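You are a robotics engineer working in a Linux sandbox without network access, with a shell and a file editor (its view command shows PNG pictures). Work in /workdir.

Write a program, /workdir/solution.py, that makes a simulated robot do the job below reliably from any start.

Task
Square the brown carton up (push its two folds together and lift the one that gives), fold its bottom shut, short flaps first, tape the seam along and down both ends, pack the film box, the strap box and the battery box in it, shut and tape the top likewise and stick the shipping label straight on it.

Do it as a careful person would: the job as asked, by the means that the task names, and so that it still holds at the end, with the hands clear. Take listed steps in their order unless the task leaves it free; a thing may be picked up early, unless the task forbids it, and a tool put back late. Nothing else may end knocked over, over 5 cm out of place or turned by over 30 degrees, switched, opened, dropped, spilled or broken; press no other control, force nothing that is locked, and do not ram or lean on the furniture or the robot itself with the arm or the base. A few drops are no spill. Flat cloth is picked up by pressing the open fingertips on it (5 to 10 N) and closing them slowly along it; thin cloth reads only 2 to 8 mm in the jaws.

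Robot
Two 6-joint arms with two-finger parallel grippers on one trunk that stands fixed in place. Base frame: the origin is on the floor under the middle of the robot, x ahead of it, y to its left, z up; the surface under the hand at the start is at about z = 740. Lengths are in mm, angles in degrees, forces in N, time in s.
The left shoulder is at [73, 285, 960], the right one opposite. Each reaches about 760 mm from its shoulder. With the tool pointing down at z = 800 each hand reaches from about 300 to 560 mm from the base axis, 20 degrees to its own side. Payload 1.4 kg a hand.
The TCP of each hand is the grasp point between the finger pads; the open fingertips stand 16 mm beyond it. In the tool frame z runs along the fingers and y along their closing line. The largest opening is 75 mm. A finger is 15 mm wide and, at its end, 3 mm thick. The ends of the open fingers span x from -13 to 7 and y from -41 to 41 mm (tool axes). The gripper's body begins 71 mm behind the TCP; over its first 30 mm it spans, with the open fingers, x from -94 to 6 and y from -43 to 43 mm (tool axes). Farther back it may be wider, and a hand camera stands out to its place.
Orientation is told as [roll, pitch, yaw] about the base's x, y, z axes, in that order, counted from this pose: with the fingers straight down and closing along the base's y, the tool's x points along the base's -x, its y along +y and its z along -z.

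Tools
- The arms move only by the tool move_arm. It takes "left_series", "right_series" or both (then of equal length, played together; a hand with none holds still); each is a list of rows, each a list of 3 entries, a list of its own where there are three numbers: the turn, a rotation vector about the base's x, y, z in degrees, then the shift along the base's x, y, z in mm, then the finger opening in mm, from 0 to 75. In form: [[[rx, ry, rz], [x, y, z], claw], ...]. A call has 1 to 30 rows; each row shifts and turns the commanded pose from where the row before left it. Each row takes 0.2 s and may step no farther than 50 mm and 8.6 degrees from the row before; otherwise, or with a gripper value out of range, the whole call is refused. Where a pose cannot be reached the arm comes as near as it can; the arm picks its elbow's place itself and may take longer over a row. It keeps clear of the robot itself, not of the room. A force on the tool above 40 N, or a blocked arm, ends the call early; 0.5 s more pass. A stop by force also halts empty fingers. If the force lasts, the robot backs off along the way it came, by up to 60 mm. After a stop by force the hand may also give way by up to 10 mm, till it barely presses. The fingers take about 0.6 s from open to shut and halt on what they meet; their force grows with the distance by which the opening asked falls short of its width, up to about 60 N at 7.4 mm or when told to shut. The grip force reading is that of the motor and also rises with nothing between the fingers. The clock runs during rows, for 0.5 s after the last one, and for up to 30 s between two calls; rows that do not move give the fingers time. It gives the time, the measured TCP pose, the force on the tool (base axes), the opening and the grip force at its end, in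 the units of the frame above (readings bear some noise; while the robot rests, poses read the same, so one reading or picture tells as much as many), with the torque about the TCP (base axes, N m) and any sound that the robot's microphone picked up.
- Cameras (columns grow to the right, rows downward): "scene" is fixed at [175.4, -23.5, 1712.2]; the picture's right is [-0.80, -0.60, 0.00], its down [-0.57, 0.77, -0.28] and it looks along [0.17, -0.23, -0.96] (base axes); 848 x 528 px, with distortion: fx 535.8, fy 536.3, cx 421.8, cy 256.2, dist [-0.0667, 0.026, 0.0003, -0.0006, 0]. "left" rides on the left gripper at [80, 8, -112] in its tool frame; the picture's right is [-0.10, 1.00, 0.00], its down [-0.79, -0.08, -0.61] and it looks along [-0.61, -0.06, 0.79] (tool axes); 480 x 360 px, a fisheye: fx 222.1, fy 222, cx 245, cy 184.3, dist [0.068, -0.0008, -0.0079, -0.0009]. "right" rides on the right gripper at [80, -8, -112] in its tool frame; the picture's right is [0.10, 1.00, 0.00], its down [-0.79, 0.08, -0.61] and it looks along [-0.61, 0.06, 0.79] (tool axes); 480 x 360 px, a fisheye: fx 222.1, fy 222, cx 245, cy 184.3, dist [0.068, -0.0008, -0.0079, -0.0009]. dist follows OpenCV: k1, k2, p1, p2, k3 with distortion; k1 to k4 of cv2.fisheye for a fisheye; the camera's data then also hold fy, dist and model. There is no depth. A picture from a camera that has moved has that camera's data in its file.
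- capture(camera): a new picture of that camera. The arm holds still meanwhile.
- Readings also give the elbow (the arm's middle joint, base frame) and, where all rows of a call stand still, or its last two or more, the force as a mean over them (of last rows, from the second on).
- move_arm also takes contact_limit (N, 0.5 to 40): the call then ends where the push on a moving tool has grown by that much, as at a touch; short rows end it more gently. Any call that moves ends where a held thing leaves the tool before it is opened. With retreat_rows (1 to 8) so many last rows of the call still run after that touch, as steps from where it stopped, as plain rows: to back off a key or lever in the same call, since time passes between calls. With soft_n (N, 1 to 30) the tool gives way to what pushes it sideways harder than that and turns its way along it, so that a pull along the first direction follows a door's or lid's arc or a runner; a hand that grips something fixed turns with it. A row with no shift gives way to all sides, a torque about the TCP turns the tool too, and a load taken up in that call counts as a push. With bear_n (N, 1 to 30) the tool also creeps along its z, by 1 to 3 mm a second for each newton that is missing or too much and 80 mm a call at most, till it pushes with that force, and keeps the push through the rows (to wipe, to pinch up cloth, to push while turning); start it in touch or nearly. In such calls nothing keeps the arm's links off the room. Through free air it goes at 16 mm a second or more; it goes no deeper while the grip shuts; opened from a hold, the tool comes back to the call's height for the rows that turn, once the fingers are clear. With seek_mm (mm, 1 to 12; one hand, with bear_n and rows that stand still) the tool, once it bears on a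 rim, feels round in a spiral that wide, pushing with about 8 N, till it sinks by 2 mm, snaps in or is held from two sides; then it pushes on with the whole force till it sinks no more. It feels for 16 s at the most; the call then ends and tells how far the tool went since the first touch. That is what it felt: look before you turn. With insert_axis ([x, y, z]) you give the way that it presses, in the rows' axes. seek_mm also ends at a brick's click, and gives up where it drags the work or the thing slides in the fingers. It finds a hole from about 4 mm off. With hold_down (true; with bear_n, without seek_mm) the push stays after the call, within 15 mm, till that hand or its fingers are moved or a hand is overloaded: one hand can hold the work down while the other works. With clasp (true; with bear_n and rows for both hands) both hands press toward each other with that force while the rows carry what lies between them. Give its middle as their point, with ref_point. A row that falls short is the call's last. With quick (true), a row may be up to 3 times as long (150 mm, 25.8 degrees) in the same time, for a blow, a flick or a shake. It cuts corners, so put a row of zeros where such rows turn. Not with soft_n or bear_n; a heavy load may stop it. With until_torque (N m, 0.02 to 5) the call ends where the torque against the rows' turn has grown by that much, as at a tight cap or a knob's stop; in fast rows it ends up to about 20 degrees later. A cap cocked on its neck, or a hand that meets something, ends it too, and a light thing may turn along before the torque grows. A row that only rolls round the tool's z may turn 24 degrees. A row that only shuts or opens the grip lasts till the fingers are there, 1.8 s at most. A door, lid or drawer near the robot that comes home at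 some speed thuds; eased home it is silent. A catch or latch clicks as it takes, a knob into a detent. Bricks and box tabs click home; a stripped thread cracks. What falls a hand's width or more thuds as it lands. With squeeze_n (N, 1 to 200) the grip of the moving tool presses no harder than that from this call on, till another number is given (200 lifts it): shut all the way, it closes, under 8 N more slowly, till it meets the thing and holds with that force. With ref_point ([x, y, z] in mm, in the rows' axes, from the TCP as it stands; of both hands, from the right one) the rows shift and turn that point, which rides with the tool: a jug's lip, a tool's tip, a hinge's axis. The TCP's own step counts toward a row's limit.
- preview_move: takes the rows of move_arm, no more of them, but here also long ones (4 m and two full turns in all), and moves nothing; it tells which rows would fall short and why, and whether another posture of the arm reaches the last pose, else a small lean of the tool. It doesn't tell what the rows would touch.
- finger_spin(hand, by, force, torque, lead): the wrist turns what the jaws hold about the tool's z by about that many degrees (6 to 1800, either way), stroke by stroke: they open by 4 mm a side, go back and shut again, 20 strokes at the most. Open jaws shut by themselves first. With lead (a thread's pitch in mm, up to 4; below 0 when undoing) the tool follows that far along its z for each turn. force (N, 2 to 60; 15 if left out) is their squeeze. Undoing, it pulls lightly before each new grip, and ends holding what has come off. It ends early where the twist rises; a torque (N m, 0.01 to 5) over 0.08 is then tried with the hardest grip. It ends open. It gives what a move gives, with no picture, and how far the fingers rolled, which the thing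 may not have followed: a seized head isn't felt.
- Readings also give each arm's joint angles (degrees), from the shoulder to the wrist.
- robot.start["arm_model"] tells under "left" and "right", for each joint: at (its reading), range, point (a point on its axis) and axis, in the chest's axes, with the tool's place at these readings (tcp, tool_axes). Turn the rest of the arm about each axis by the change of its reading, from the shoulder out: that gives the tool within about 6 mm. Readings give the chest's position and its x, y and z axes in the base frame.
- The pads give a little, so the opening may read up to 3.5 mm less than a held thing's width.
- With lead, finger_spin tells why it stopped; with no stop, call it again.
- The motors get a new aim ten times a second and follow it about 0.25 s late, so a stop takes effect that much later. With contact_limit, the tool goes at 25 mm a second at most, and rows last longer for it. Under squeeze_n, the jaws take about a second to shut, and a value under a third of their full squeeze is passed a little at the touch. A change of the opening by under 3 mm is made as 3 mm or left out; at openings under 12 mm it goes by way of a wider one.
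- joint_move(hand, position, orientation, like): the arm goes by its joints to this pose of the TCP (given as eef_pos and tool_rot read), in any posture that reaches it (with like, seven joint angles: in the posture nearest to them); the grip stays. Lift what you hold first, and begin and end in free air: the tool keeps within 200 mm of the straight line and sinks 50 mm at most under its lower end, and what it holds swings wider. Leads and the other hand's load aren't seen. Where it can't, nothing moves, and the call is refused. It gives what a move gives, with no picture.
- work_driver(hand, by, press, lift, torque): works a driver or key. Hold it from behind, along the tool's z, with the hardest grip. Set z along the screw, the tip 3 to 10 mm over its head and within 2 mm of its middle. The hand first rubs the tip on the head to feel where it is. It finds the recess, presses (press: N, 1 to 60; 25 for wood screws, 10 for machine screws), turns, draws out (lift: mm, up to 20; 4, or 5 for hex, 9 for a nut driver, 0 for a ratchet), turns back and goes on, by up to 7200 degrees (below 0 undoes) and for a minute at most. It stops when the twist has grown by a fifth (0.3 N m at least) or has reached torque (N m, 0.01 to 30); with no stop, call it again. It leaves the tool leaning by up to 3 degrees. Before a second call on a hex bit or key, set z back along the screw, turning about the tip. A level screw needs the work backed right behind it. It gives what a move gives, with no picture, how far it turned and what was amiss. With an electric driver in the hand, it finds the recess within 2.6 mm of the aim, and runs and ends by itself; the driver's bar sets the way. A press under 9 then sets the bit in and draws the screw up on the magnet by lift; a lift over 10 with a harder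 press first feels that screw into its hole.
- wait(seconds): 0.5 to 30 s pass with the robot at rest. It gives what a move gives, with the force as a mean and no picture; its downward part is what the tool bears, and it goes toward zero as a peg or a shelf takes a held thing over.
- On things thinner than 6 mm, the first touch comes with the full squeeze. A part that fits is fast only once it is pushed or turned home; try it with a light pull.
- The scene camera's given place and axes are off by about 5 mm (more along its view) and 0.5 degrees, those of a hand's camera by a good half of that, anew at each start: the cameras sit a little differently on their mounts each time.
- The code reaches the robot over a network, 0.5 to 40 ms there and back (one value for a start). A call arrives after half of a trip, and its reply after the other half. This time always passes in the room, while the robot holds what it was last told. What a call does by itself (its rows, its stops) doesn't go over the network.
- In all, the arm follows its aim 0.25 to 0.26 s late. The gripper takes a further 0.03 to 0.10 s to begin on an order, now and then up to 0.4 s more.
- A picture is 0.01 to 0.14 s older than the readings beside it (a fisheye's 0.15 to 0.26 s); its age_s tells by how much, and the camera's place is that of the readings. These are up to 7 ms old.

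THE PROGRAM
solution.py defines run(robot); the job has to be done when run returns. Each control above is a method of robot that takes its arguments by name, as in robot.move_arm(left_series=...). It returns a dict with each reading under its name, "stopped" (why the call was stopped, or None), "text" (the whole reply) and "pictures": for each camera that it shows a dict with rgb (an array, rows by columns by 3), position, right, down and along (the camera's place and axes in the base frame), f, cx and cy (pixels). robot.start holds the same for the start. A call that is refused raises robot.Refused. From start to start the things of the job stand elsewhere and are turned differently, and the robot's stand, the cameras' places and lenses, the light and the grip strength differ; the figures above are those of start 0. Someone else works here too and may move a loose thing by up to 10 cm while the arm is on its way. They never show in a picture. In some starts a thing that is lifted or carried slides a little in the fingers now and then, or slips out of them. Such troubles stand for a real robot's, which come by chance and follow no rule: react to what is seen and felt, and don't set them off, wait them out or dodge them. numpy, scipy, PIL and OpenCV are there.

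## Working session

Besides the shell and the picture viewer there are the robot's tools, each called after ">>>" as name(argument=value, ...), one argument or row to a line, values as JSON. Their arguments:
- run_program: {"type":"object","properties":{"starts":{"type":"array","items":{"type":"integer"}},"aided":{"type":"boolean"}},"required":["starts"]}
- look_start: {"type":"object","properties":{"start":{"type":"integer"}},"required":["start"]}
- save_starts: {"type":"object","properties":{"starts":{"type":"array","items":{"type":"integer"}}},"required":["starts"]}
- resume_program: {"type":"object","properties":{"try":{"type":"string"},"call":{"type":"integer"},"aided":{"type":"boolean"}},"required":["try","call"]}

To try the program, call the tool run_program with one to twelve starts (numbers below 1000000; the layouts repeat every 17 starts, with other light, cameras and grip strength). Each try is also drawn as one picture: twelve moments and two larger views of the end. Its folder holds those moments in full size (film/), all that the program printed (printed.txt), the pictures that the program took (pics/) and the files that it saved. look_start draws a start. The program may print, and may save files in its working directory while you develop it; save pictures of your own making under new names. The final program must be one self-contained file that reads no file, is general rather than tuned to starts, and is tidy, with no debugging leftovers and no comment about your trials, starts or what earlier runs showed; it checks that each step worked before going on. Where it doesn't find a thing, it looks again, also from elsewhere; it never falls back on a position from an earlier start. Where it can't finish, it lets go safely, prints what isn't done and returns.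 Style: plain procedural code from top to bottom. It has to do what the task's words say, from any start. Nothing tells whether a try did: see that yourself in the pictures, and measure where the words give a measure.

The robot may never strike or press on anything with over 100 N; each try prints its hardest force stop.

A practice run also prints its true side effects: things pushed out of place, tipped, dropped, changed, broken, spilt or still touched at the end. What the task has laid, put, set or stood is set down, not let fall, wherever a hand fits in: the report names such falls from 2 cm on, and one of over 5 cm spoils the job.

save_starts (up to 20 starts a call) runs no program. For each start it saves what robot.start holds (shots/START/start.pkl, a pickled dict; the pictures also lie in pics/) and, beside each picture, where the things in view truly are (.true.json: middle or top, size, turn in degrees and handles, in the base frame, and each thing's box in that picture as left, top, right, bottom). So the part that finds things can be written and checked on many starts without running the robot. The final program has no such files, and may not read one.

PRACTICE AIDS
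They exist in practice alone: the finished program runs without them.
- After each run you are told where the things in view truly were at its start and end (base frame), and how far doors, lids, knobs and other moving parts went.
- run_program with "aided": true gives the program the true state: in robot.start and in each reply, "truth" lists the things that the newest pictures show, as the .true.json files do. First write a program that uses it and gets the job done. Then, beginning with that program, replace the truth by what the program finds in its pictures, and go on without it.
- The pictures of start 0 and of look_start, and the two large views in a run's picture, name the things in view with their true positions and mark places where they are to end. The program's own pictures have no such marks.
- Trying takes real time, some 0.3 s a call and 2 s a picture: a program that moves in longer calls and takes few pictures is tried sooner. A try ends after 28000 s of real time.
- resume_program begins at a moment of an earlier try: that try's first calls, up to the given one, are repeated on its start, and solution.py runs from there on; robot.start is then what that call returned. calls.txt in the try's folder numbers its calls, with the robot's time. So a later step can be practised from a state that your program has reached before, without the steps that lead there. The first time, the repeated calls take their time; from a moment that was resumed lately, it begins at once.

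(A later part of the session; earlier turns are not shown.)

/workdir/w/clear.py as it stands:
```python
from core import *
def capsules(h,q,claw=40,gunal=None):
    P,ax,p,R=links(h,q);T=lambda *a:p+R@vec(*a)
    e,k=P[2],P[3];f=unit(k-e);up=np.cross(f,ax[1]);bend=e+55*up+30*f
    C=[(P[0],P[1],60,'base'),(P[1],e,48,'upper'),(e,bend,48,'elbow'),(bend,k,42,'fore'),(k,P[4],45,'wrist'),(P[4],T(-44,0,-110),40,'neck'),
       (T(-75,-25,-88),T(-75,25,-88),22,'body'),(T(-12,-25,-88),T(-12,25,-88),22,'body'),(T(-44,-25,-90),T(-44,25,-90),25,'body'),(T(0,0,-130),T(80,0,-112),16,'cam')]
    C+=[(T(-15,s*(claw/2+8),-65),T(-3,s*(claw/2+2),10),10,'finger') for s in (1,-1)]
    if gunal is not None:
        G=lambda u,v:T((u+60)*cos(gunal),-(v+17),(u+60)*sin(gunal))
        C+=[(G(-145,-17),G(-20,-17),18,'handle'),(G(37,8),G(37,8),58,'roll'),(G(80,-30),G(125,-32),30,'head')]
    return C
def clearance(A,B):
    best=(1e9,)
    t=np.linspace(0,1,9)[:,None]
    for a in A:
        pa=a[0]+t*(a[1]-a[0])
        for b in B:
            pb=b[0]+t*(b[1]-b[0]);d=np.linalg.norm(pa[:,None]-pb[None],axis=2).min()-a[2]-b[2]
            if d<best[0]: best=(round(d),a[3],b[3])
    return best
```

View /workdir/w/a.png

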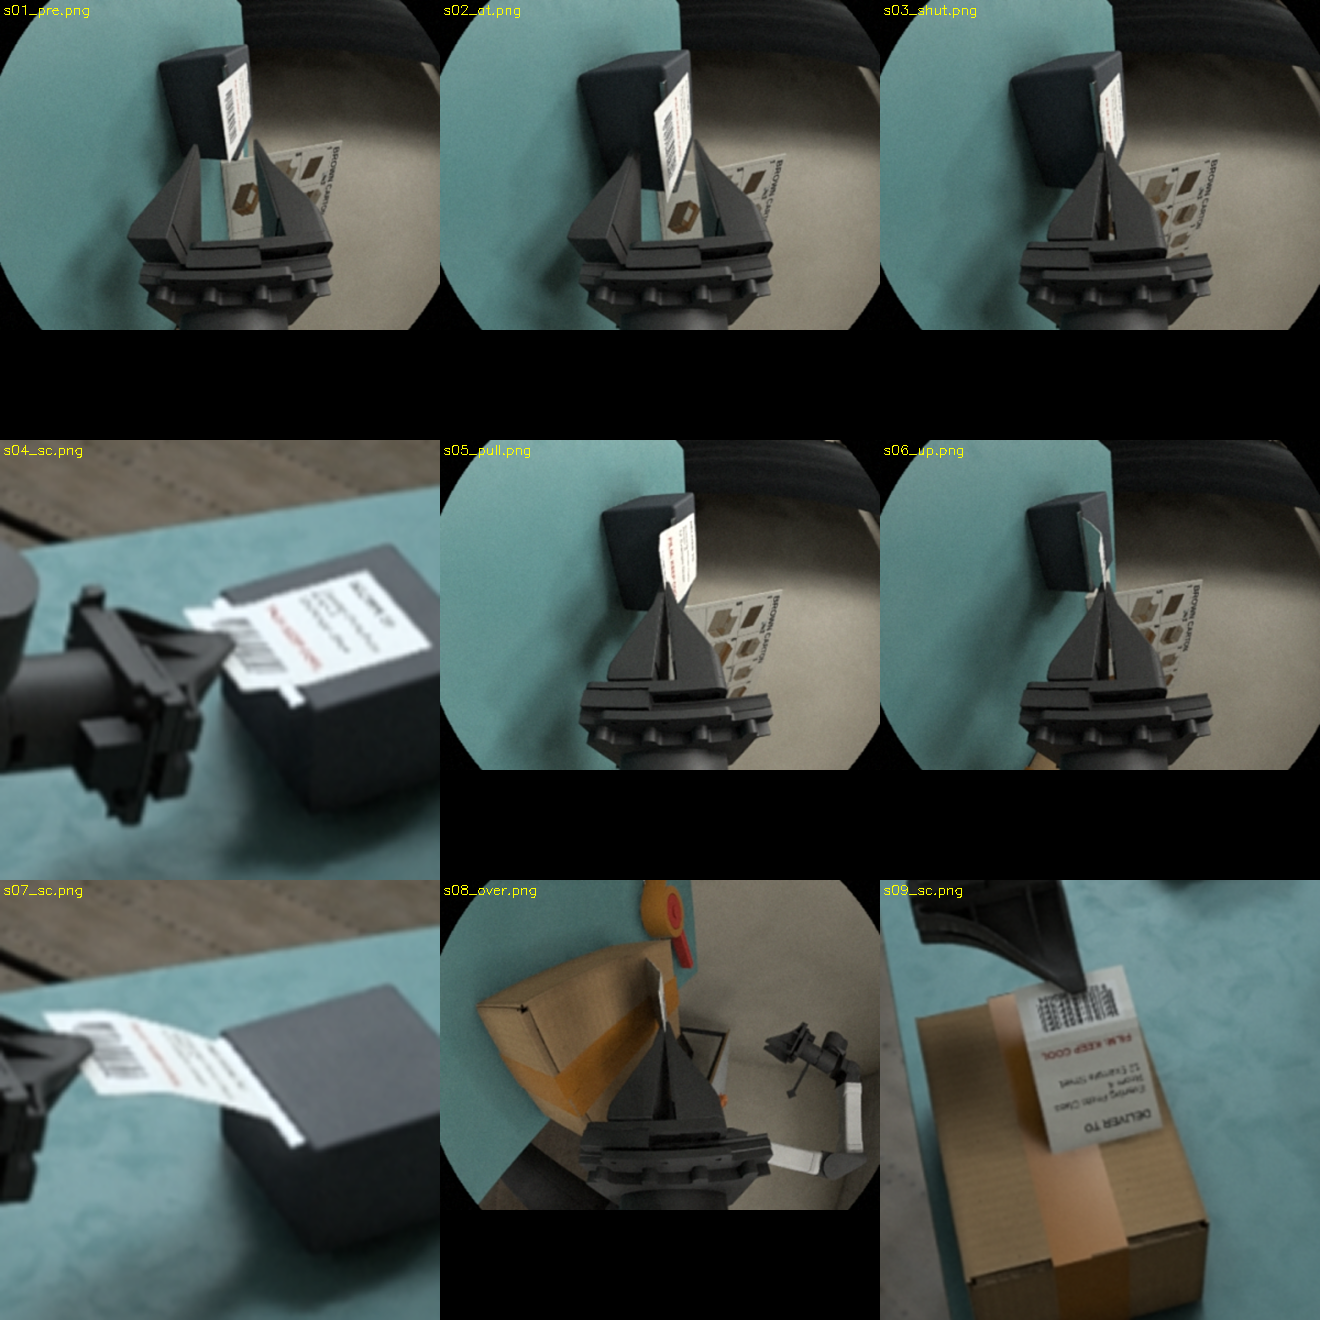

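```bash
cd /workdir; ls; ls w; cat w/core.py
```

```text
pics
runs
shots
solution.py
start0
w
__pycache__
a.png
b.png
clear.py
core.py
dev.py
dry.py
kin.py
last.sh
laststart.pkl
lay.py
lib.py
mont.py
prev.pkl
prev2.pkl
sol_tape1.py
sol_tape_ok.py
st
st.py
st2
stages.py
starts
stiff.pkl
t1.py
t10.py
t11.py
t12.py
t13.py
t14.py
t15.py
t16.py
t17.py
t18.py
t19.py
t2.py
t20.py
t3.py
t4.py
t5.py
t6.py
t7.py
t8.py
t9.py
tv.py
zoom.py
import cv2
import numpy as np
from scipy.spatial.transform import Rotation


class State:
    """What the program knows about the robot and the job."""


S = State()
HANDS = ('left', 'right')
SIDE = {'left': 1, 'right': -1}
TABLE = 740.0


# ------------------------------------------------------------------ geometry
def vec(*a):
    return np.array(a, float)


def unit(v):
    return np.asarray(v, float) / np.linalg.norm(v)


def sin(a):
    return np.sin(np.radians(a))


def cos(a):
    return np.cos(np.radians(a))


def atan(y, x):
    return np.degrees(np.arctan2(y, x))


def turned(v):
    return Rotation.from_rotvec(np.radians(v)).as_matrix()


def turn_of(R):
    return np.degrees(Rotation.from_matrix(R).as_rotvec())


def Rx(a):
    return np.array([[1, 0, 0], [0, cos(a), -sin(a)], [0, sin(a), cos(a)]])


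def Ry(a):
    return np.array([[cos(a), 0, sin(a)], [0, 1, 0], [-sin(a), 0, cos(a)]])


def Rz(a):
    return np.array([[cos(a), -sin(a), 0], [sin(a), cos(a), 0], [0, 0, 1]])


UP = vec(0, 0, 1)
DOWN = np.diag([-1.0, 1, -1])


def rpy(roll, pitch, yaw=0):
    return Rz(yaw) @ Ry(pitch) @ Rx(roll) @ DOWN


def frame(z, x=None, y=None):
    z = unit(z)
    x = np.cross(y, z) if x is None else np.asarray(x, float)
    x = unit(x - z * (x @ z))
    return np.array([x, np.cross(z, x), z]).T


# ------------------------------------------------------------------ the arms
Q_LOW = vec(-148, -88, 2, -88, 2, -118)
Q_HIGH = vec(173, 118, 175, 88, 178, 118)
WRIST = vec(44, 0, 166.3)
UPPER, FORE, BEND = 264.0, np.hypot(245, 60), atan(60, 245)
FLANGE = np.array([[0, 0, 1.0], [0, 1, 0], [-1, 0, 0]])
STIFFNESS = vec(80, 80, 80, 10, 10, 10)
FRICTION = vec(0.36, 1.2, 1.05, 1.05, 1.05, 1.05)
FLEX = 0.35


def links(h, q):
    """Points on the six joints' axes, those axes, and the tool's pose."""
    s = -SIDE[h]
    base = vec(60, 300 * SIDE[h], 960)
    Z = Rz(s * q[0])
    shoulder = base + Z @ vec(20, 0, 0)
    elbow = shoulder + Z @ Ry(q[1]) @ vec(0, 0, UPPER)
    knuckle = elbow + Z @ Ry(q[1] + q[2] - 90) @ vec(245, 0, 60)
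    R4 = Z @ Ry(q[1] + q[2] - 90 + q[3])
    wrist = knuckle + 74 * R4[:, 0]
    R = R4 @ Rz(SIDE[h] * (q[4] - 90)) @ Rx(s * q[5]) @ FLANGE
    points = np.array([base, shoulder, elbow, knuckle, wrist, wrist])
    axes = np.array([s * UP, Z[:, 1], Z[:, 1], Z[:, 1], SIDE[h] * R4[:, 2], s * R[:, 2]])
    return points, axes, wrist + R @ WRIST, R


def fk(h, q):
    return links(h, q)[2:]


def ik(h, p, R):
    """Joint angles for a pose, and how many degrees they keep from their ends."""
    s = -SIDE[h]
    W = p - R @ WRIST - vec(60, 300 * SIDE[h], 960)
    a = atan(W[1], W[0])
    local = Rz(-a) @ R
    d = local[:, 2]
    side = np.degrees(np.arcsin(np.clip(d[1], -1, 1)))
    dip = (atan(-d[2], d[0]) + 120) % 360 - 120
    u, v = np.hypot(W[0], W[1]) - 20 - 74 * cos(dip), W[2] + 74 * sin(dip)
    D = np.hypot(u, v)
    inner = np.degrees(np.arccos(np.clip((UPPER ** 2 + FORE ** 2 - D * D) / (2 * UPPER * FORE), -1, 1)))
    lift = np.degrees(np.arccos(np.clip((UPPER ** 2 + D * D - FORE ** 2) / (2 * UPPER * D), -1, 1)))
    q2, q3 = atan(u, v) - lift, 180 - inner + BEND
    M = (Ry(dip) @ Rz(side)).T @ local @ FLANGE.T
    q = vec(s * a, q2, q3, dip - (q2 + q3 - 90), 90 + SIDE[h] * side, s * atan(M[2, 1], M[1, 1]))
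    return q, min((q - Q_LOW).min(), (Q_HIGH - q).min(), (UPPER + FORE - D) * 0.8)


def margin(h, way):
    return ik(h, way[0], way[1])[1]


def azimuth(h, p):
    return atan(p[1] - 300 * SIDE[h], p[0] - 60)


def eased(h, way):
    """The waypoint, with the fingers leaning outward as far as its reach asks."""
    axis = Rz(azimuth(h, way[0])) @ vec(0, -1, 0)
    leaning = [(way[0], turned(axis * a) @ way[1], *way[2:]) for a in range(0, 60, 4)]
    return next((w for w in leaning if margin(h, w) > 4), max(leaning, key=lambda w: margin(h, w)))


def give(h, q, wrench):
    """How far the soft joints yield (degrees) while the tool exerts a wrench about its TCP."""
    points, axes, p, R = links(h, q)
    moments = np.cross((p - points) / 1000, wrench[:3]) + wrench[3:]
    return np.degrees((axes * moments).sum(1) / STIFFNESS)


def pose(h):
    return np.array(S.reply[h + '_eef_pos']), rpy(*S.reply[h + '_tool_rot'])


def joints(h):
    return np.array(S.reply[h + '_joint angles'])[[0, 1, 3, 4, 5, 6]]


def width(h):
    return S.reply[h + '_width']


def at(p, R, point=(0, 0, 0), push=(0, 0, 0), claw=None):
    """A waypoint: the tool's point (tool axes) is at p and pushes with that force."""
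    arm, push = R @ vec(*point), vec(*push)
    return vec(*p) - arm + FLEX * push, R, np.r_[push, np.cross(arm / 1000, push)], claw


def tip(p, R, push=(0, 0, 0), claw=None, side=0):
    """A waypoint for the fingertips, or with side for one of them."""
    return at(p, R, (0, side, 16), push, claw)


def start_arms(robot):
    S.robot, S.reply = robot, robot.start
    S.sent, S.aim, S.drag, S.claw, S.load, S.last = {}, {}, {}, {}, {}, {}
    for h in HANDS:
        S.claw[h], S.load[h] = float(np.clip(width(h), 0, 75)), None
        take_reading(h)


def take_reading(h):
    S.sent[h], S.aim[h] = pose(h), (*pose(h), np.zeros(6), None)
    S.drag[h], S.last[h] = np.zeros(6), joints(h)


def command(h, q, wrench):
    """The pose to ask for, so that the arm comes to q against its load and its joints' friction."""
    if S.load[h] is not None:
        weight, centre = S.load[h]
        wrench = wrench + np.r_[weight * UP, np.cross(fk(h, q)[1] @ centre / 1000, weight * UP)]
    q = q + give(h, q, wrench)
    S.drag[h] = np.clip(S.drag[h] + (q - S.last[h]) * 5, -1, 1)
    S.last[h] = q
    q = q + S.drag[h] * FRICTION
    q[2] = max(q[2], BEND + 6)
    return fk(h, np.clip(q, Q_LOW + 0.5, Q_HIGH - 0.5))


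def rows_needed(a, b, speed, turn):
    far = max(np.linalg.norm(b[0] - a[0]) / speed, np.linalg.norm(turn_of(b[1] @ a[1].T)) / turn)
    return max(1, int(np.ceil(far - 1e-6)))


def between(a, b, t):
    return a[0] + (b[0] - a[0]) * t, turned(turn_of(b[1] @ a[1].T) * t) @ a[1]


def move(speed=30, turn=6, rest=0, swing=False, options={}, **ways):
    """Takes each hand through its waypoints, in straight lines or (swing) by its joints.
    Speed and turn are per row. Tells whether the hands got through."""
    ways = {h: [w] if isinstance(w, tuple) else list(w) for h, w in ways.items()}
    rows = {h: [] for h in ways}
    sent = dict(S.sent)
    for k in range(max(map(len, ways.values()))):
        goal = {h: w[min(k, len(w) - 1)] for h, w in ways.items()}
        ends = {h: (ik(h, *S.aim[h][:2])[0], ik(h, *goal[h][:2])[0]) for h in ways}
        n = max(rows_needed(S.aim[h], goal[h], speed, turn) for h in ways)
        if swing:
            n = max([n] + [int(abs(b - a).max() / turn) for a, b in ends.values()])
        for h in ways:
            S.claw[h] = S.claw[h] if goal[h][3] is None else float(goal[h][3])
            if margin(h, goal[h]) < -1: print('UNREACH', h, goal[h][0].round(), ends[h][1].round())  # DEV
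        for t in np.arange(1, n + 1) / n:
            step = {}
            for h in ways:
                a, b = ends[h]
                q = a + (b - a) * t if swing else ik(h, *between(S.aim[h], goal[h], t))[0]
                step[h] = command(h, q, S.aim[h][2] + (goal[h][2] - S.aim[h][2]) * t)
            parts = max(rows_needed(sent[h], step[h], 48, 8.3) for h in ways)
            for h in ways:
                rows[h] += [(*between(sent[h], step[h], (i + 1) / parts), S.claw[h]) for i in range(parts)]
            sent.update(step)
        S.aim.update(goal)
    for h in ways:
        rows[h] += rows[h][-1:] * rest
    return play(rows, options)


def play(rows, options):
    for first in range(0, max(map(len, rows.values())), 30):
        series = {}
        for h in rows:
            series[h + '_series'] = []
            for p, R, claw in rows[h][first:first + 30]:
                q, Q = S.sent[h]
                series[h + '_series'].append([turn_of(R @ Q.T).tolist(), (p - q).tolist(), claw])
                S.sent[h] = (p, R)
        S.reply = S.robot.move_arm(**series, **options)
        if S.reply['stopped'] or 'out of reach' in S.reply['text']:
            print('STOP', S.reply['stopped'] or [l for l in S.reply['text'].split('\n') if 'out of reach' in l])  # DEV
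            for h in rows:
                take_reading(h)
            S.hook()  # DEV
            return False
        S.hook()  # DEV
    return True


def raised(h, way, height=1010):
    return eased(h, (vec(*way[0][:2], max(way[0][2], height)), way[1], np.zeros(6), None))


def travel(speed=20, height=1010, **ways):
    """Up, across above everything on the table, and down to the waypoint."""
    low = {h: raised(h, S.aim[h], height) for h in ways if S.aim[h][0][2] < height - 5}
    high = {h: (*raised(h, w, height)[:3], w[3]) for h, w in ways.items()}
    return ((not low or move(speed=35, **low)) and move(speed=45, turn=8, swing=True, **high)
            and (all(w[0][2] >= height for w in ways.values()) or move(speed=speed, **ways)))


def grip(rest=2, options={}, **claws):
    return move(rest=rest, options=options, **{h: (*S.aim[h][:3], c) for h, c in claws.items()})


def shifted(h, d, claw=None):
    return S.aim[h][0] + d, S.aim[h][1], np.zeros(6), claw


def wait(seconds):
    S.reply = S.robot.wait(seconds=seconds)
```

```bash
cd /workdir; cat w/st.py; cat w/dev.py; cat solution.py
```

```text
from dev import *
# ---------------- tape gun
GUN_LEAN=15
def gun_point(u,v,ug=-60):
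    return vec((u-ug)*cos(GUN_LEAN),-(v+17),(u-ug)*sin(GUN_LEAN))
ROLLER=gun_point(138,-48)
def gripR(yaw):
    u=Rz(yaw)@vec(1,0,0);return frame(-UP*cos(GUN_LEAN)+u*sin(GUN_LEAN),x=u)
def takegun(g,yaw=10):
    p=vec(g[0],g[1],769)+Rz(yaw)@vec(-60,-17,0)
    d=next(d for d in range(0,40) if min(ik('right',p+vec(0,0,k),gripR(yaw+d))[1] for k in (0,70))>1.5)
    R=gripR(yaw+d);print('turn',d);S.gun=(p,R)
    move(swing=True,speed=40,turn=8,right=at(p+110*UP,R,claw=75))
    move(speed=15,right=at(p,R),rest=1);show('right')
    grip(4,right=0);grip(3,right=0);show('right')
    S.load['right']=(5,gun_point(18,-3))
    move(speed=15,right=at(p+130*UP,R),rest=1);show('right')
def gunR(t,psi):
    u=-(cos(psi)*t+sin(psi)*UP);v=-sin(psi)*t+cos(psi)*UP;w=np.cross(u,v)
    return frame(-w*cos(GUN_LEAN)+u*sin(GUN_LEAN),x=u)
def gun(P,t,psi,F=(0,0,0)): return at(P,gunR(t,psi),ROLLER,F)
def showgun(tag=''):
    p,R=pose('right');u=R@vec(cos(GUN_LEAN),0,sin(GUN_LEAN));v=-R[:,1]
    print(tag,f"t={S.reply['time']:.1f} roller",I(p+R@ROLLER),'psi',round(atan(-u[2],v[2])),'F',I(force('right')),'T',S.reply['right_torque'],'w',width('right'),I(joints('right')),[l for l in S.reply['text'].split('\n') if 'sound' in l or 'hear' in l])
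from clear import capsules,clearance
def gap(): return clearance(capsules('left',joints('left'),width('left')),capsules('right',joints('right'),22,GUN_LEAN))
def arch(W,zt,right):
    """left-hand pose on the carton that keeps farthest from the right arm"""
    RC=capsules('right',ik('right',*right[:2])[0],22,GUN_LEAN);best=[]
    for lean in (20,30,40,50):
      for head in (-70,-50,-30):
        for x,y in ((0,40),(-40,50),(-50,85)):
            R=rpy(0,-lean,head);w=[ik('left',*tip(W(x,y,dz),R)[:2]) for dz in(0,40)]
            if min(k[1] for k in w)>5: best.append((clearance(capsules('left',w[0][0],0),RC),lean,head,x,y))
    print('arch',max(best));return max(best)[1:]
def putgun():
    p,R=S.gun
    move(swing=True,right=at(p+130*UP,R))
    move(speed=15,right=at(p+15*UP,R),rest=1)
    S.load['right']=None
    move(speed=8,right=at(p,R),rest=1);show('right')
    grip(3,right=60)
    move(speed=20,right=at(p+120*UP,R))
def claspR(h,yaw,a,beta):
    return Rz(yaw)@Ry(a)@frame(vec(0,-SIDE[h]*cos(beta),-sin(beta)),x=(-1,0,0))
def quarter(c,yaw,c2,yaw2,F=7,span=88):
    """c, c2: middle of the end walls before and after"""
    path=[]
    for k in range(9):
        t=k/8;p=c+(c2-c)*t;a=span*t
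        low=(126*cos(a)+79*sin(a)) if c[2]>840 else 79*cos(a)+53*sin(a)
        if k: p[2]=TABLE+low+(22 if k<8 else 12)
        path.append((p,yaw+(yaw2-yaw)*t,a))
    def T(h,p,yaw,a,b,out=0,F=0):
        e=Rz(yaw)@vec(0,SIDE[h],0)
        return tip(p+(114+out)*e,claspR(h,yaw,a,b),-F*e,0)
    hold={}
    for h in HANDS:
        m,b,a0=max((min(margin(h,T(h,p,y,a0+a,b)) for p,y,a in path[::2]),b,a0) for b in (45,50,55,60) for a0 in range(-80,-50,2))
        hold[h]=(b,a0);print(h,round(m),b,a0)
    def both(p,yaw,a,out=0,F=0): return {h:T(h,p,yaw,hold[h][1]+a,hold[h][0],out,F) for h in HANDS}
    move(swing=True,**both(c+130*UP,yaw,15,50))
    move(speed=20,**both(c,yaw,0,30));move(speed=8,rest=2,**both(c,yaw,0,0,F));show();shot('clasp')
    for part in (path[1:5],path[5:]):
        W=[both(*w,0,F) for w in part]
        move(speed=15,turn=4,**{h:[w[h] for w in W] for h in HANDS});show();shot('turn');ang()
    move(speed=6,rest=1,**both(c2-3*UP,yaw2,span,0,F));show()
    move(speed=8,rest=1,**both(c2,yaw2,span,25))
    move(speed=20,**both(c2+40*UP,yaw2,span-30,60));shot('stood');ang()
# ---------------- boxes
SIZE={'film box':vec(114,56,38),'strap box':vec(100,50,40),'battery box':vec(76,48,30)}
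HAND=np.array([(x,y,z,r) for x,y,z,r in [(-3,39,8,6),(-3,-39,8,6),(-15,39,-25,10),(-15,-39,-25,10),(80,0,-112,20),(40,0,-122,8),(-44,0,-130,40),(-44,0,-166,45)]+[(x,y,-88,18) for x in (-78,-44,-10) for y in (-27,27)]],float)
def column(h,way,blocks):
    low=(way[0]+60*UP,way[1]);top=raised(h,low)
    return min(room(h,w,blocks) for w in (way,low,between(low,top,.25),between(low,top,.5)))
def room(h,way,blocks):
    p,R=way[:2];q,m=ik(h,p,R);P=np.vstack([p+HAND[:,:3]@R.T,links(h,q)[0][3]]);r=np.r_[HAND[:,3],48]
    d=[100.]
    for c,yaw,size in blocks:
        L=abs((P-vec(c[0],c[1],TABLE+size[2]/2))@Rz(yaw))-size/2
        d.append((np.linalg.norm(np.maximum(L,0),axis=1)-r).min())
    return min(min(d),2*m+6)
def boxgrasp(c,yaw,size,lean=0,off=0,roll=0,up=0,claw=None):
    """the camera is on the side of the box's direction yaw; lean>0 points the fingers away from the camera"""
    u=Rz(yaw)@vec(1,0,0)
    return at(vec(c[0],c[1],TABLE+size[2]-3+up)+off*u,turned(u*roll)@frame(-UP*cos(lean)-u*sin(lean),x=u),claw=claw)
def pick(h,c,yaw,size,*how):
    G=lambda up,claw=None:boxgrasp(c,yaw,size,*how,up,claw)
    travel(**{h:G(60,75)});move(speed=15,rest=1,**{h:G(0)});show(h)
    grip(3,**{h:size[1]-12});show(h)
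    move(speed=15,**{h:G(50)})
def boxes():
    return {n:(vec(*S.truth[n]['centre']),S.truth[n]['yaw']) for n in SIZE if n in S.truth}
def free(c2,y2,size,blocks):
    P=vec(c2[0],c2[1],0)+np.array([[a*size[0]/2,b*size[1]/2,0] for a in(-1,-.5,0,.5,1) for b in(-1,0,1)])@Rz(y2).T
    return min(np.linalg.norm(np.maximum(abs((P-vec(k[0],k[1],0))@Rz(ky))-s/2,0),axis=1).min() for k,ky,s in blocks)
def plan(name,B,fixed,xmin):
    size=SIZE[name];c,yaw=B[name];off=22 if name=='battery box' else 0
    blocks=fixed+[(*B[n],SIZE[n]) for n in B if n!=name]
    def score(h,c,yaw,*how):
        w=boxgrasp(c,yaw,size,*how);m=room(h,w,blocks);return m if m<5 else column(h,w,blocks)
    direct=lambda c,yaw:max((min(score('right',c,y,0,off,r),30)-abs(r)/3,y,r) for y in (yaw,yaw+180) for r in (-12,0,12))
    m,y,r=direct(c,yaw)
    if m>=10: return 'direct',round(m),y,0,off,r
    m,h,y,*how=max((min(score(h,c,y,lean,o,r),25)-abs(lean)/10-abs(o)/10-abs(r)/3,h,y,lean,o,r) for h in HANDS for y in (yaw,yaw+180) for lean in (-30,-15,0,15,30,40,50) for o in (0,size[0]/2-18) for r in (-20,-10,0,10,20))
    spots=[(x,yy,y2) for x in range(xmin,560,25) for yy in range(-150,200,25) for y2 in range(0,360,30) if 250<np.hypot(x-60,yy+300)<540 and np.hypot(x-60,yy-300*SIDE[h])<650 and free((x,yy),y2,size,blocks)>20]
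    m2,x,yy,y2=max([(min(score(h,(x,yy),y2,*how[:2],0),max(score('right',(x,yy),y2+k,0,off,0) for k in(0,180))),x,yy,y2) for x,yy,y2 in spots]+[(-99,0,0,0)])
    return 'carry',round(m),h,y,*how,round(m2),x,yy,y2
def fetch(name,B,fixed,xmin=400):
    size=SIZE[name]
    for k in range(3):
        P=plan(name,B,fixed,xmin);print(name,P);c,yaw=B[name]
        if P[0]=='direct': return pick('right',c,P[2],size,*P[3:])
        _,_,h,y,lean,off,roll,_,x,yy,y2=P
        pick(h,c,y,size,lean,off,roll)
        G=lambda up,claw=None:boxgrasp((x,yy),y2,size,lean,off,0,up,claw)
        travel(**{h:G(50)});move(speed=12,rest=1,**{h:G(-2)});show(h)
        grip(2,**{h:75});move(speed=20,**{h:G(60)});B[name]=(vec(x,yy,0),y2)
        park(h);snap()
        if not S.dry: B.update({n:v for n,v in boxes().items() if n in B})
        print(B[name])
def pack(name,c,yaw):
    size=SIZE[name];Z=Rz(yaw);W=lambda x,y,z:vec(c[0],c[1],0)+Z@vec(x,y,z)
    if name=='battery box':
        R=rpy(0,0,yaw);z=788+size[2]-3
        ways=[at(W(-38,2,975),R),at(W(-38,2,z+30),R),at(W(-33,4,z-1),R)]
    else:
        s=1 if name=='film box' else -1;z=748+size[2]-3+7
        R=lambda roll:Z@Ry(-s*roll)@rpy(0,0,90)
        ways=[at(W(0,-12,975),R(0)),at(W(15*s,-12,850),R(6)),at(W(30*s,-6,822),R(12)),at(W(38*s,2,815),R(14)),at(W(38*s,2,z-1),R(14))]
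    ways[0]=eased('right',ways[0]);travel(right=ways[0]);shot('over')
    move(speed=10,rest=1,right=ways[1:]);show('right');shot('in');ang()
    grip(2,right=size[1]+10)
    move(speed=15,right=ways[-2::-1]);snap();truth(name);ang()
# ---------------- flaps
def foldshort(c,yaw,zh,deep=45):
    Z=Rz(yaw)
    def T(y,z,lean):
        return {h:tip(c*[1,1,0]+Z@vec(-10,SIDE[h]*(110-y),zh+z),rpy(-SIDE[h]*lean,-20,yaw),side=-SIDE[h]*39,claw=75) for h in HANDS}
    def path(*ps): 
        P=[T(*p) for p in ps];return {h:[p[h] for p in P] for h in HANDS}
    travel(**T(-30,100,25));show()
    move(speed=15,**path((-25,55,25)));show();shot('a')
    move(speed=12,**path((20,48,25),(38,22,20),(38,0,15),(35,-35,12)));show();snap();ang()
    if deep: move(speed=8,**path((8,-deep,10)))
    wait(6);show();shot('b');ang()
    move(speed=15,**path((35,-30,12),(38,10,15),(20,50,20),(-10,100,25)));shot('c');ang()
def foldlong(c,yaw,zh):
    Z=Rz(yaw);o=c*[1,1,0]
    def T(a,N=0,up=0):
        W={}
        for h,side,y,head,dip in (('left',-1,45,-35,np.interp(a,(15,50),(-12,3))),('right',1,-70,42,np.interp(a,(15,50),(15,12)))):
            s=np.interp(a,(0,85),(45,20) if h=='left' else (25,25))
            e=vec(side*(77-75*sin(a)),y,zh+75*cos(a)+4*sin(a)+up)
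            W[h]=at(o+Z@e,rpy(0,dip-90,yaw+head),(7,0,16-s),(0,0,-N*(.6 if h=='left' else 1)),0)
        return W
    travel(height=zh+140,**T(0,up=60))
    move(speed=15,**T(-3,up=10));show();shot('a')
    for a,N in ((0,3),(20,6),(40,8),(60,8),(80,8)):
        move(speed=8,**T(a,N),rest=1);show();snap();ang(a)
    wait(6);shot('b');ang()
    move(speed=12,**T(60,2));move(speed=12,**T(45,up=15));move(**T(45,up=80));shot('c');ang()
def fold1(c,yaw,zh):
    Z=Rz(yaw);o=vec(c[0],c[1],zh);W=lambda x,y,z:o+Z@vec(x,y,z)
    def T(h,y,z,lean,claw=75,N=0): return tip(W(-10,SIDE[h]*(110-y),z-4),rpy(-SIDE[h]*lean,-20,yaw),-N*UP,claw,side=-SIDE[h]*(claw/2+2))
    def both(*ps): return {h:[T(h,*p) for p in ps] for h in HANDS}
    travel(height=zh+150,**{h:T(h,-30,100,25) for h in HANDS})
    move(speed=15,**both((-25,55,25)))
    move(speed=12,**both((20,48,25),(38,22,20),(38,0,15),(35,-35,12)));show();snap();ang()
    move(speed=8,rest=2,options=dict(squeeze_n=16),**both((32,-36,10,50,2),(22,-34,8,20,2)));wait(6);show();shot('b');ang()
    move(speed=15,options=dict(squeeze_n=200),**both((35,-30,12,60),(38,10,15),(20,50,20),(-10,110,25)));shot('c');ang()
def fingertip(h):
    p,R=pose(h);return p+16*R[:,2]
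def pressflap(h,hinge,inward,R,backstop=None):
    extra=0
    for a in (15,35,55,75,90):
        n,e=cos(a)*inward-sin(a)*UP,sin(a)*inward+cos(a)*UP
        p=hinge+52*e-(8-a/15)*n
        for k in range(3):
            F=(2.5+a/20+extra)*(n+0.2*e)
            move(speed=10,rest=1,**{h:tip(p,R,F)},**(backstop(F) if backstop else {}))
            lag=(p-fingertip(h))@n;print(h,a,extra,'lag',round(lag),'r',round((fingertip(h)-hinge)@e))
            if lag<7 or a==90: break
            extra+=1.5
        extra=max(0,extra-1)
    snap();ang()
def fold2(c,yaw,zh):
    Z=Rz(yaw);o=vec(c[0],c[1],zh);W=lambda x,y,z:o+Z@vec(x+8,y,z);X=Z[:,0]
    RR=Z@Ry(-20)@Rx(33)@rpy(0,0,62);RN=rpy(0,-52,yaw-22)
    travel(height=zh+150,left=tip(W(-130,15,-25),RN,claw=0),right=tip(W(115,0,52),RR,claw=0))
    move(speed=10,rest=1,left=tip(W(-87,15,-25),RN));show();shot('d');ang()
    pressflap('right',W(77,0,0),-X,RR,lambda F:dict(left=tip(W(-87,15,-25),RN,-0.6*(F@X)*X)));show();print(gap0());shot('e')
    move(speed=15,left=[tip(W(-110,30,-15),RN),tip(W(-110,50,54),RN)])
    pressflap('left',W(-77,50,0),X,RN)
    wait(5);show();print(gap0());shot('g');ang()
    move(speed=15,left=[tip(W(-45,50,35),RN),tip(W(-65,60,110),RN)],right=[tip(W(45,0,35),RR),tip(W(55,-10,110),RR)]);park();shot('h');ang()
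def gap0(): return clearance(capsules('left',joints('left'),width('left')),capsules('right',joints('right'),width('right')))
def flapway(c,yaw,zh,s,a,out=0,N=0,claw=None,beta=24):
    Q=Rz(yaw)@Ry(-s*a)
    R=Q@frame((0,-cos(beta),-sin(beta)),x=(0,sin(beta),-cos(beta)))
    return at(vec(c[0],c[1],zh)+Rz(yaw)@vec(s*77,0,0)+Q@vec(0,98,60)-out*R[:,2],R,push=-N*UP,claw=claw)
def crease(c,yaw,zh,s,top=80):
    F=lambda *a,**k:flapway(c,yaw,zh,s,*a,**k)
    travel(height=zh+150,left=F(0,60,claw=60))
    move(speed=15,rest=1,left=F(0));show('left');shot('at')
    grip(3,left=0);show('left');ang()
    for a in (30,60,top):
        move(speed=15,turn=5,left=F(a,N=2+a/25));show('left');snap();ang(a)
    wait(6);shot('down');ang()
    move(speed=15,turn=5,left=F(50,N=1))
    grip(2,left=25);move(speed=20,left=F(50,60));shot('out');ang()
def strip(c,yaw,zt):
    Z=Rz(yaw);W=lambda x,y,z:vec(c[0],c[1],zt)+Z@vec(x+2,y,z);t=Z[:,1]
    RL=rpy(0,-46,yaw-78)
    travel(height=zt+120,left=tip(W(0,75,75),RL,claw=75))
    move(speed=8,left=[tip(W(0,75,50),RL),tip(W(0,75,25),RL,-6*UP,70),tip(W(0,75,8),RL,-9*UP,62)],rest=2);show('left');shot('hold');ang()
    move(swing=True,right=gun(W(0,-190,60),t,100))
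    move(speed=15,right=gun(W(0,-150,-40),t,108));showgun()
    move(speed=8,right=[gun(W(0,-126,-43),t,108),gun(W(0,-126,-43),t,108,6*t)],rest=2);showgun()
    move(speed=8,right=gun(W(0,-126,-10),t,105,6*t+UP));showgun()
    move(speed=8,right=[gun(W(0,-122,10),t,100,3*t+UP),gun(W(0,-112,20),t,95,t+UP)],rest=1);showgun()
    move(speed=8,right=gun(W(0,-100,12),t,90,t-4*UP));showgun()
    move(speed=8,right=gun(W(0,35,12.5),t,90,t-5*UP),rest=1);showgun();print(gap());shot('a');ang()
    move(speed=12,right=[gun(W(0,35,14),t,118,-3*UP),gun(W(0,20,60),t,120),gun(W(0,-150,110),t,105)]);showgun()
    move(speed=15,left=tip(W(0,85,75),RL,claw=75));park('left');shot('b');ang()
def spin(c,yaw,zt,half,lever,c2,by=90):
    def both(k,out=0,up=0):
        Z=Rz(yaw-by*k);o=vec(*(c[:2]+(c2[:2]-c[:2])*k),zt-35+up);e=Z@vec(half+out,-lever,0)
        return dict(left=tip(o-e,rpy(0,-40,-42-30*k),claw=0),right=eased('right',at(o+e,Z@DOWN,(7,0,16),claw=0)))
    travel(height=zt+100,**both(0,25,70))
    W=[both(0,25)]+[both(k/6) for k in range(7)]
    move(speed=12,rest=1,**{h:[w[h] for w in W] for h in HANDS});show();print(gap0());shot('spun');ang()
    W=[both(1,25),both(1,25,80)]
    move(speed=15,**{h:[w[h] for w in W] for h in HANDS})
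from core import *
import pickle,os,sys,time
from lib import project,rays,onplane,topview,crop,I
np.set_printoptions(precision=1,suppress=True,linewidth=200)
ST='/workdir/w/st2/'
os.makedirs(ST,exist_ok=True)
def _key(): return [S.reply['time'],S.reply['left_eef_pos'][0],S.reply['right_eef_pos'][1]]
DRY=False
def save():
    if not DRY: pickle.dump({k:v for k,v in S.__dict__.items() if k not in('robot','reply','hook','k','first','dry')},open(ST+'%s_%s_%s.pkl'%tuple(_key()),'wb'))
def init(robot):
    sys.stdout=open('log.txt','w',buffering=1)
    start_arms(robot);S.hook=save;S.dry=DRY;S.k=0;S.truth={t['name']:t for t in robot.start.get('truth',[])};S.look=vec(450,-150,850)
    if S.reply['time']>0:
        d,_,f=min((np.abs((np.array([float(x) for x in f[:-4].split('_')])-_key())*[2,1,1]).max(),-os.path.getmtime(ST+f),f) for f in os.listdir(ST))
        if d<3: S.__dict__.update(pickle.load(open(ST+f,'rb')))
        else: print('NO STATE',d)
def force(h): return np.array(S.reply[h+'_wrist_force'])
def show(*hs,tag=''):
    for h in hs or HANDS:
        p,R=pose(h);a=S.aim[h]
        print(f"{tag} t={S.reply['time']:.1f} {h[0]} tip{I(p+16*R[:,2])} err{I(p+16*R[:,2]-a[0]-16*a[1][:,2])} {I(turn_of(R@a[1].T))} F{I(force(h))} w{width(h)} q{I(joints(h))}")
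def snap(cam='scene'):
    r=S.robot.capture(camera=cam);S.truth={t['name']:t for t in r.get('truth',[])}
    if not DRY and not getattr(S,'first',None) is S.robot:
        S.first=S.robot;pickle.dump(dict(start=S.robot.start,truth=r.get('truth',[]),pic=r['pictures'][cam]),open('/workdir/w/laststart.pkl','wb'));os.system('cp /workdir/w/laststart.pkl /workdir/w/starts/%d.pkl'%S.robot.start['time'])
    return r['pictures'][cam]
def shot(name,r=250,cam='scene',c=None):
    S.k+=1;name=f's{S.k:02d}_{name}';pic=snap(cam)
    if cam=='scene': crop(pic,S.look if c is None else c,r,name)
    else: cv2.imwrite(name+'.png',cv2.resize(pic['rgb'][:,:,::-1],(400,300),interpolation=cv2.INTER_AREA))
    return pic
def truth(*keys):
    for n,t in sorted(S.truth.items()):
        if any(k in n for k in keys): print('   ',n.replace('brown carton','C'),*[f'{k[0]}={t[k]}' for k in('centre','yaw','tilt','now','foot_top_z') if k in t])
def ang(tag=''):
    s=''
    for n,t in sorted(S.truth.items()):
        if 'now' in t and (abs(t['now'])>1): s+=' '+''.join(w[:2] for w in n.split()[2:])+f"={t['now']:.0f}"
    t=S.truth.get('brown carton')
    print('   ang',tag,s,(I(t['centre']),t['yaw'],t['tilt']) if t else '')
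def walls():
    """centre and yaw of the carton from the truth"""
    T={n[13:]:t for n,t in S.truth.items() if n.startswith('brown carton')}
    for a,b in (('left wall','right wall'),('left bottom flap','right bottom flap'),('left top flap','right top flap')):
        if a in T and b in T:
            if 'wall' in a: l,r=vec(*T[a]['centre']),vec(*T[b]['centre'])
            else: l,r=vec(*T[a]['pivot']),vec(*T[b]['pivot'])
            d=l-r;d*=np.sign(d[1]);c=(l+r)/2;yaw=atan(-d[0],d[1]);print('carton',I(c),round(yaw))
            return c,yaw
    print('no walls')
PARK=dict(left=at((260,480,1020),rpy(0,-20,40)),right=at((220,-560,1020),rpy(0,-20,-55)))
def park(*hs): travel(**{h:PARK[h] for h in hs or HANDS})
import sys; sys.path.insert(0,'/workdir/w')
from st import *
def lab(tag):
    shot(tag,cam='left');print(tag,S.truth.get('shipping label'));show('left')
def run(robot):
    init(robot);snap()
    Z=Rz(10);e=vec(651,192,815)-Z@vec(57,0,0);R=rpy(0,-75,10)@Rz(90);S.look=e
    travel(height=950,left=tip(e+Z@vec(-30,0,14),R,claw=40));lab('pre')
    move(speed=8,rest=1,left=tip(e+Z@vec(15,0,2),R));lab('at')
    grip(4,left=0);lab('shut');shot('sc',r=120)
    move(speed=6,rest=1,left=tip(e+Z@vec(-20,0,14),R));lab('pull')
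    move(speed=10,rest=1,left=tip(e+Z@vec(-60,0,60),R));lab('up');shot('sc',r=120)
    Z=Rz(-90);T=vec(445+32,-205,848);e=T-Z@vec(57,0,0);R=rpy(0,-65,-90)@Rz(90);S.look=T
    travel(height=950,left=tip(e+Z@vec(15,0,60),R));lab('over');shot('sc',r=150)
```

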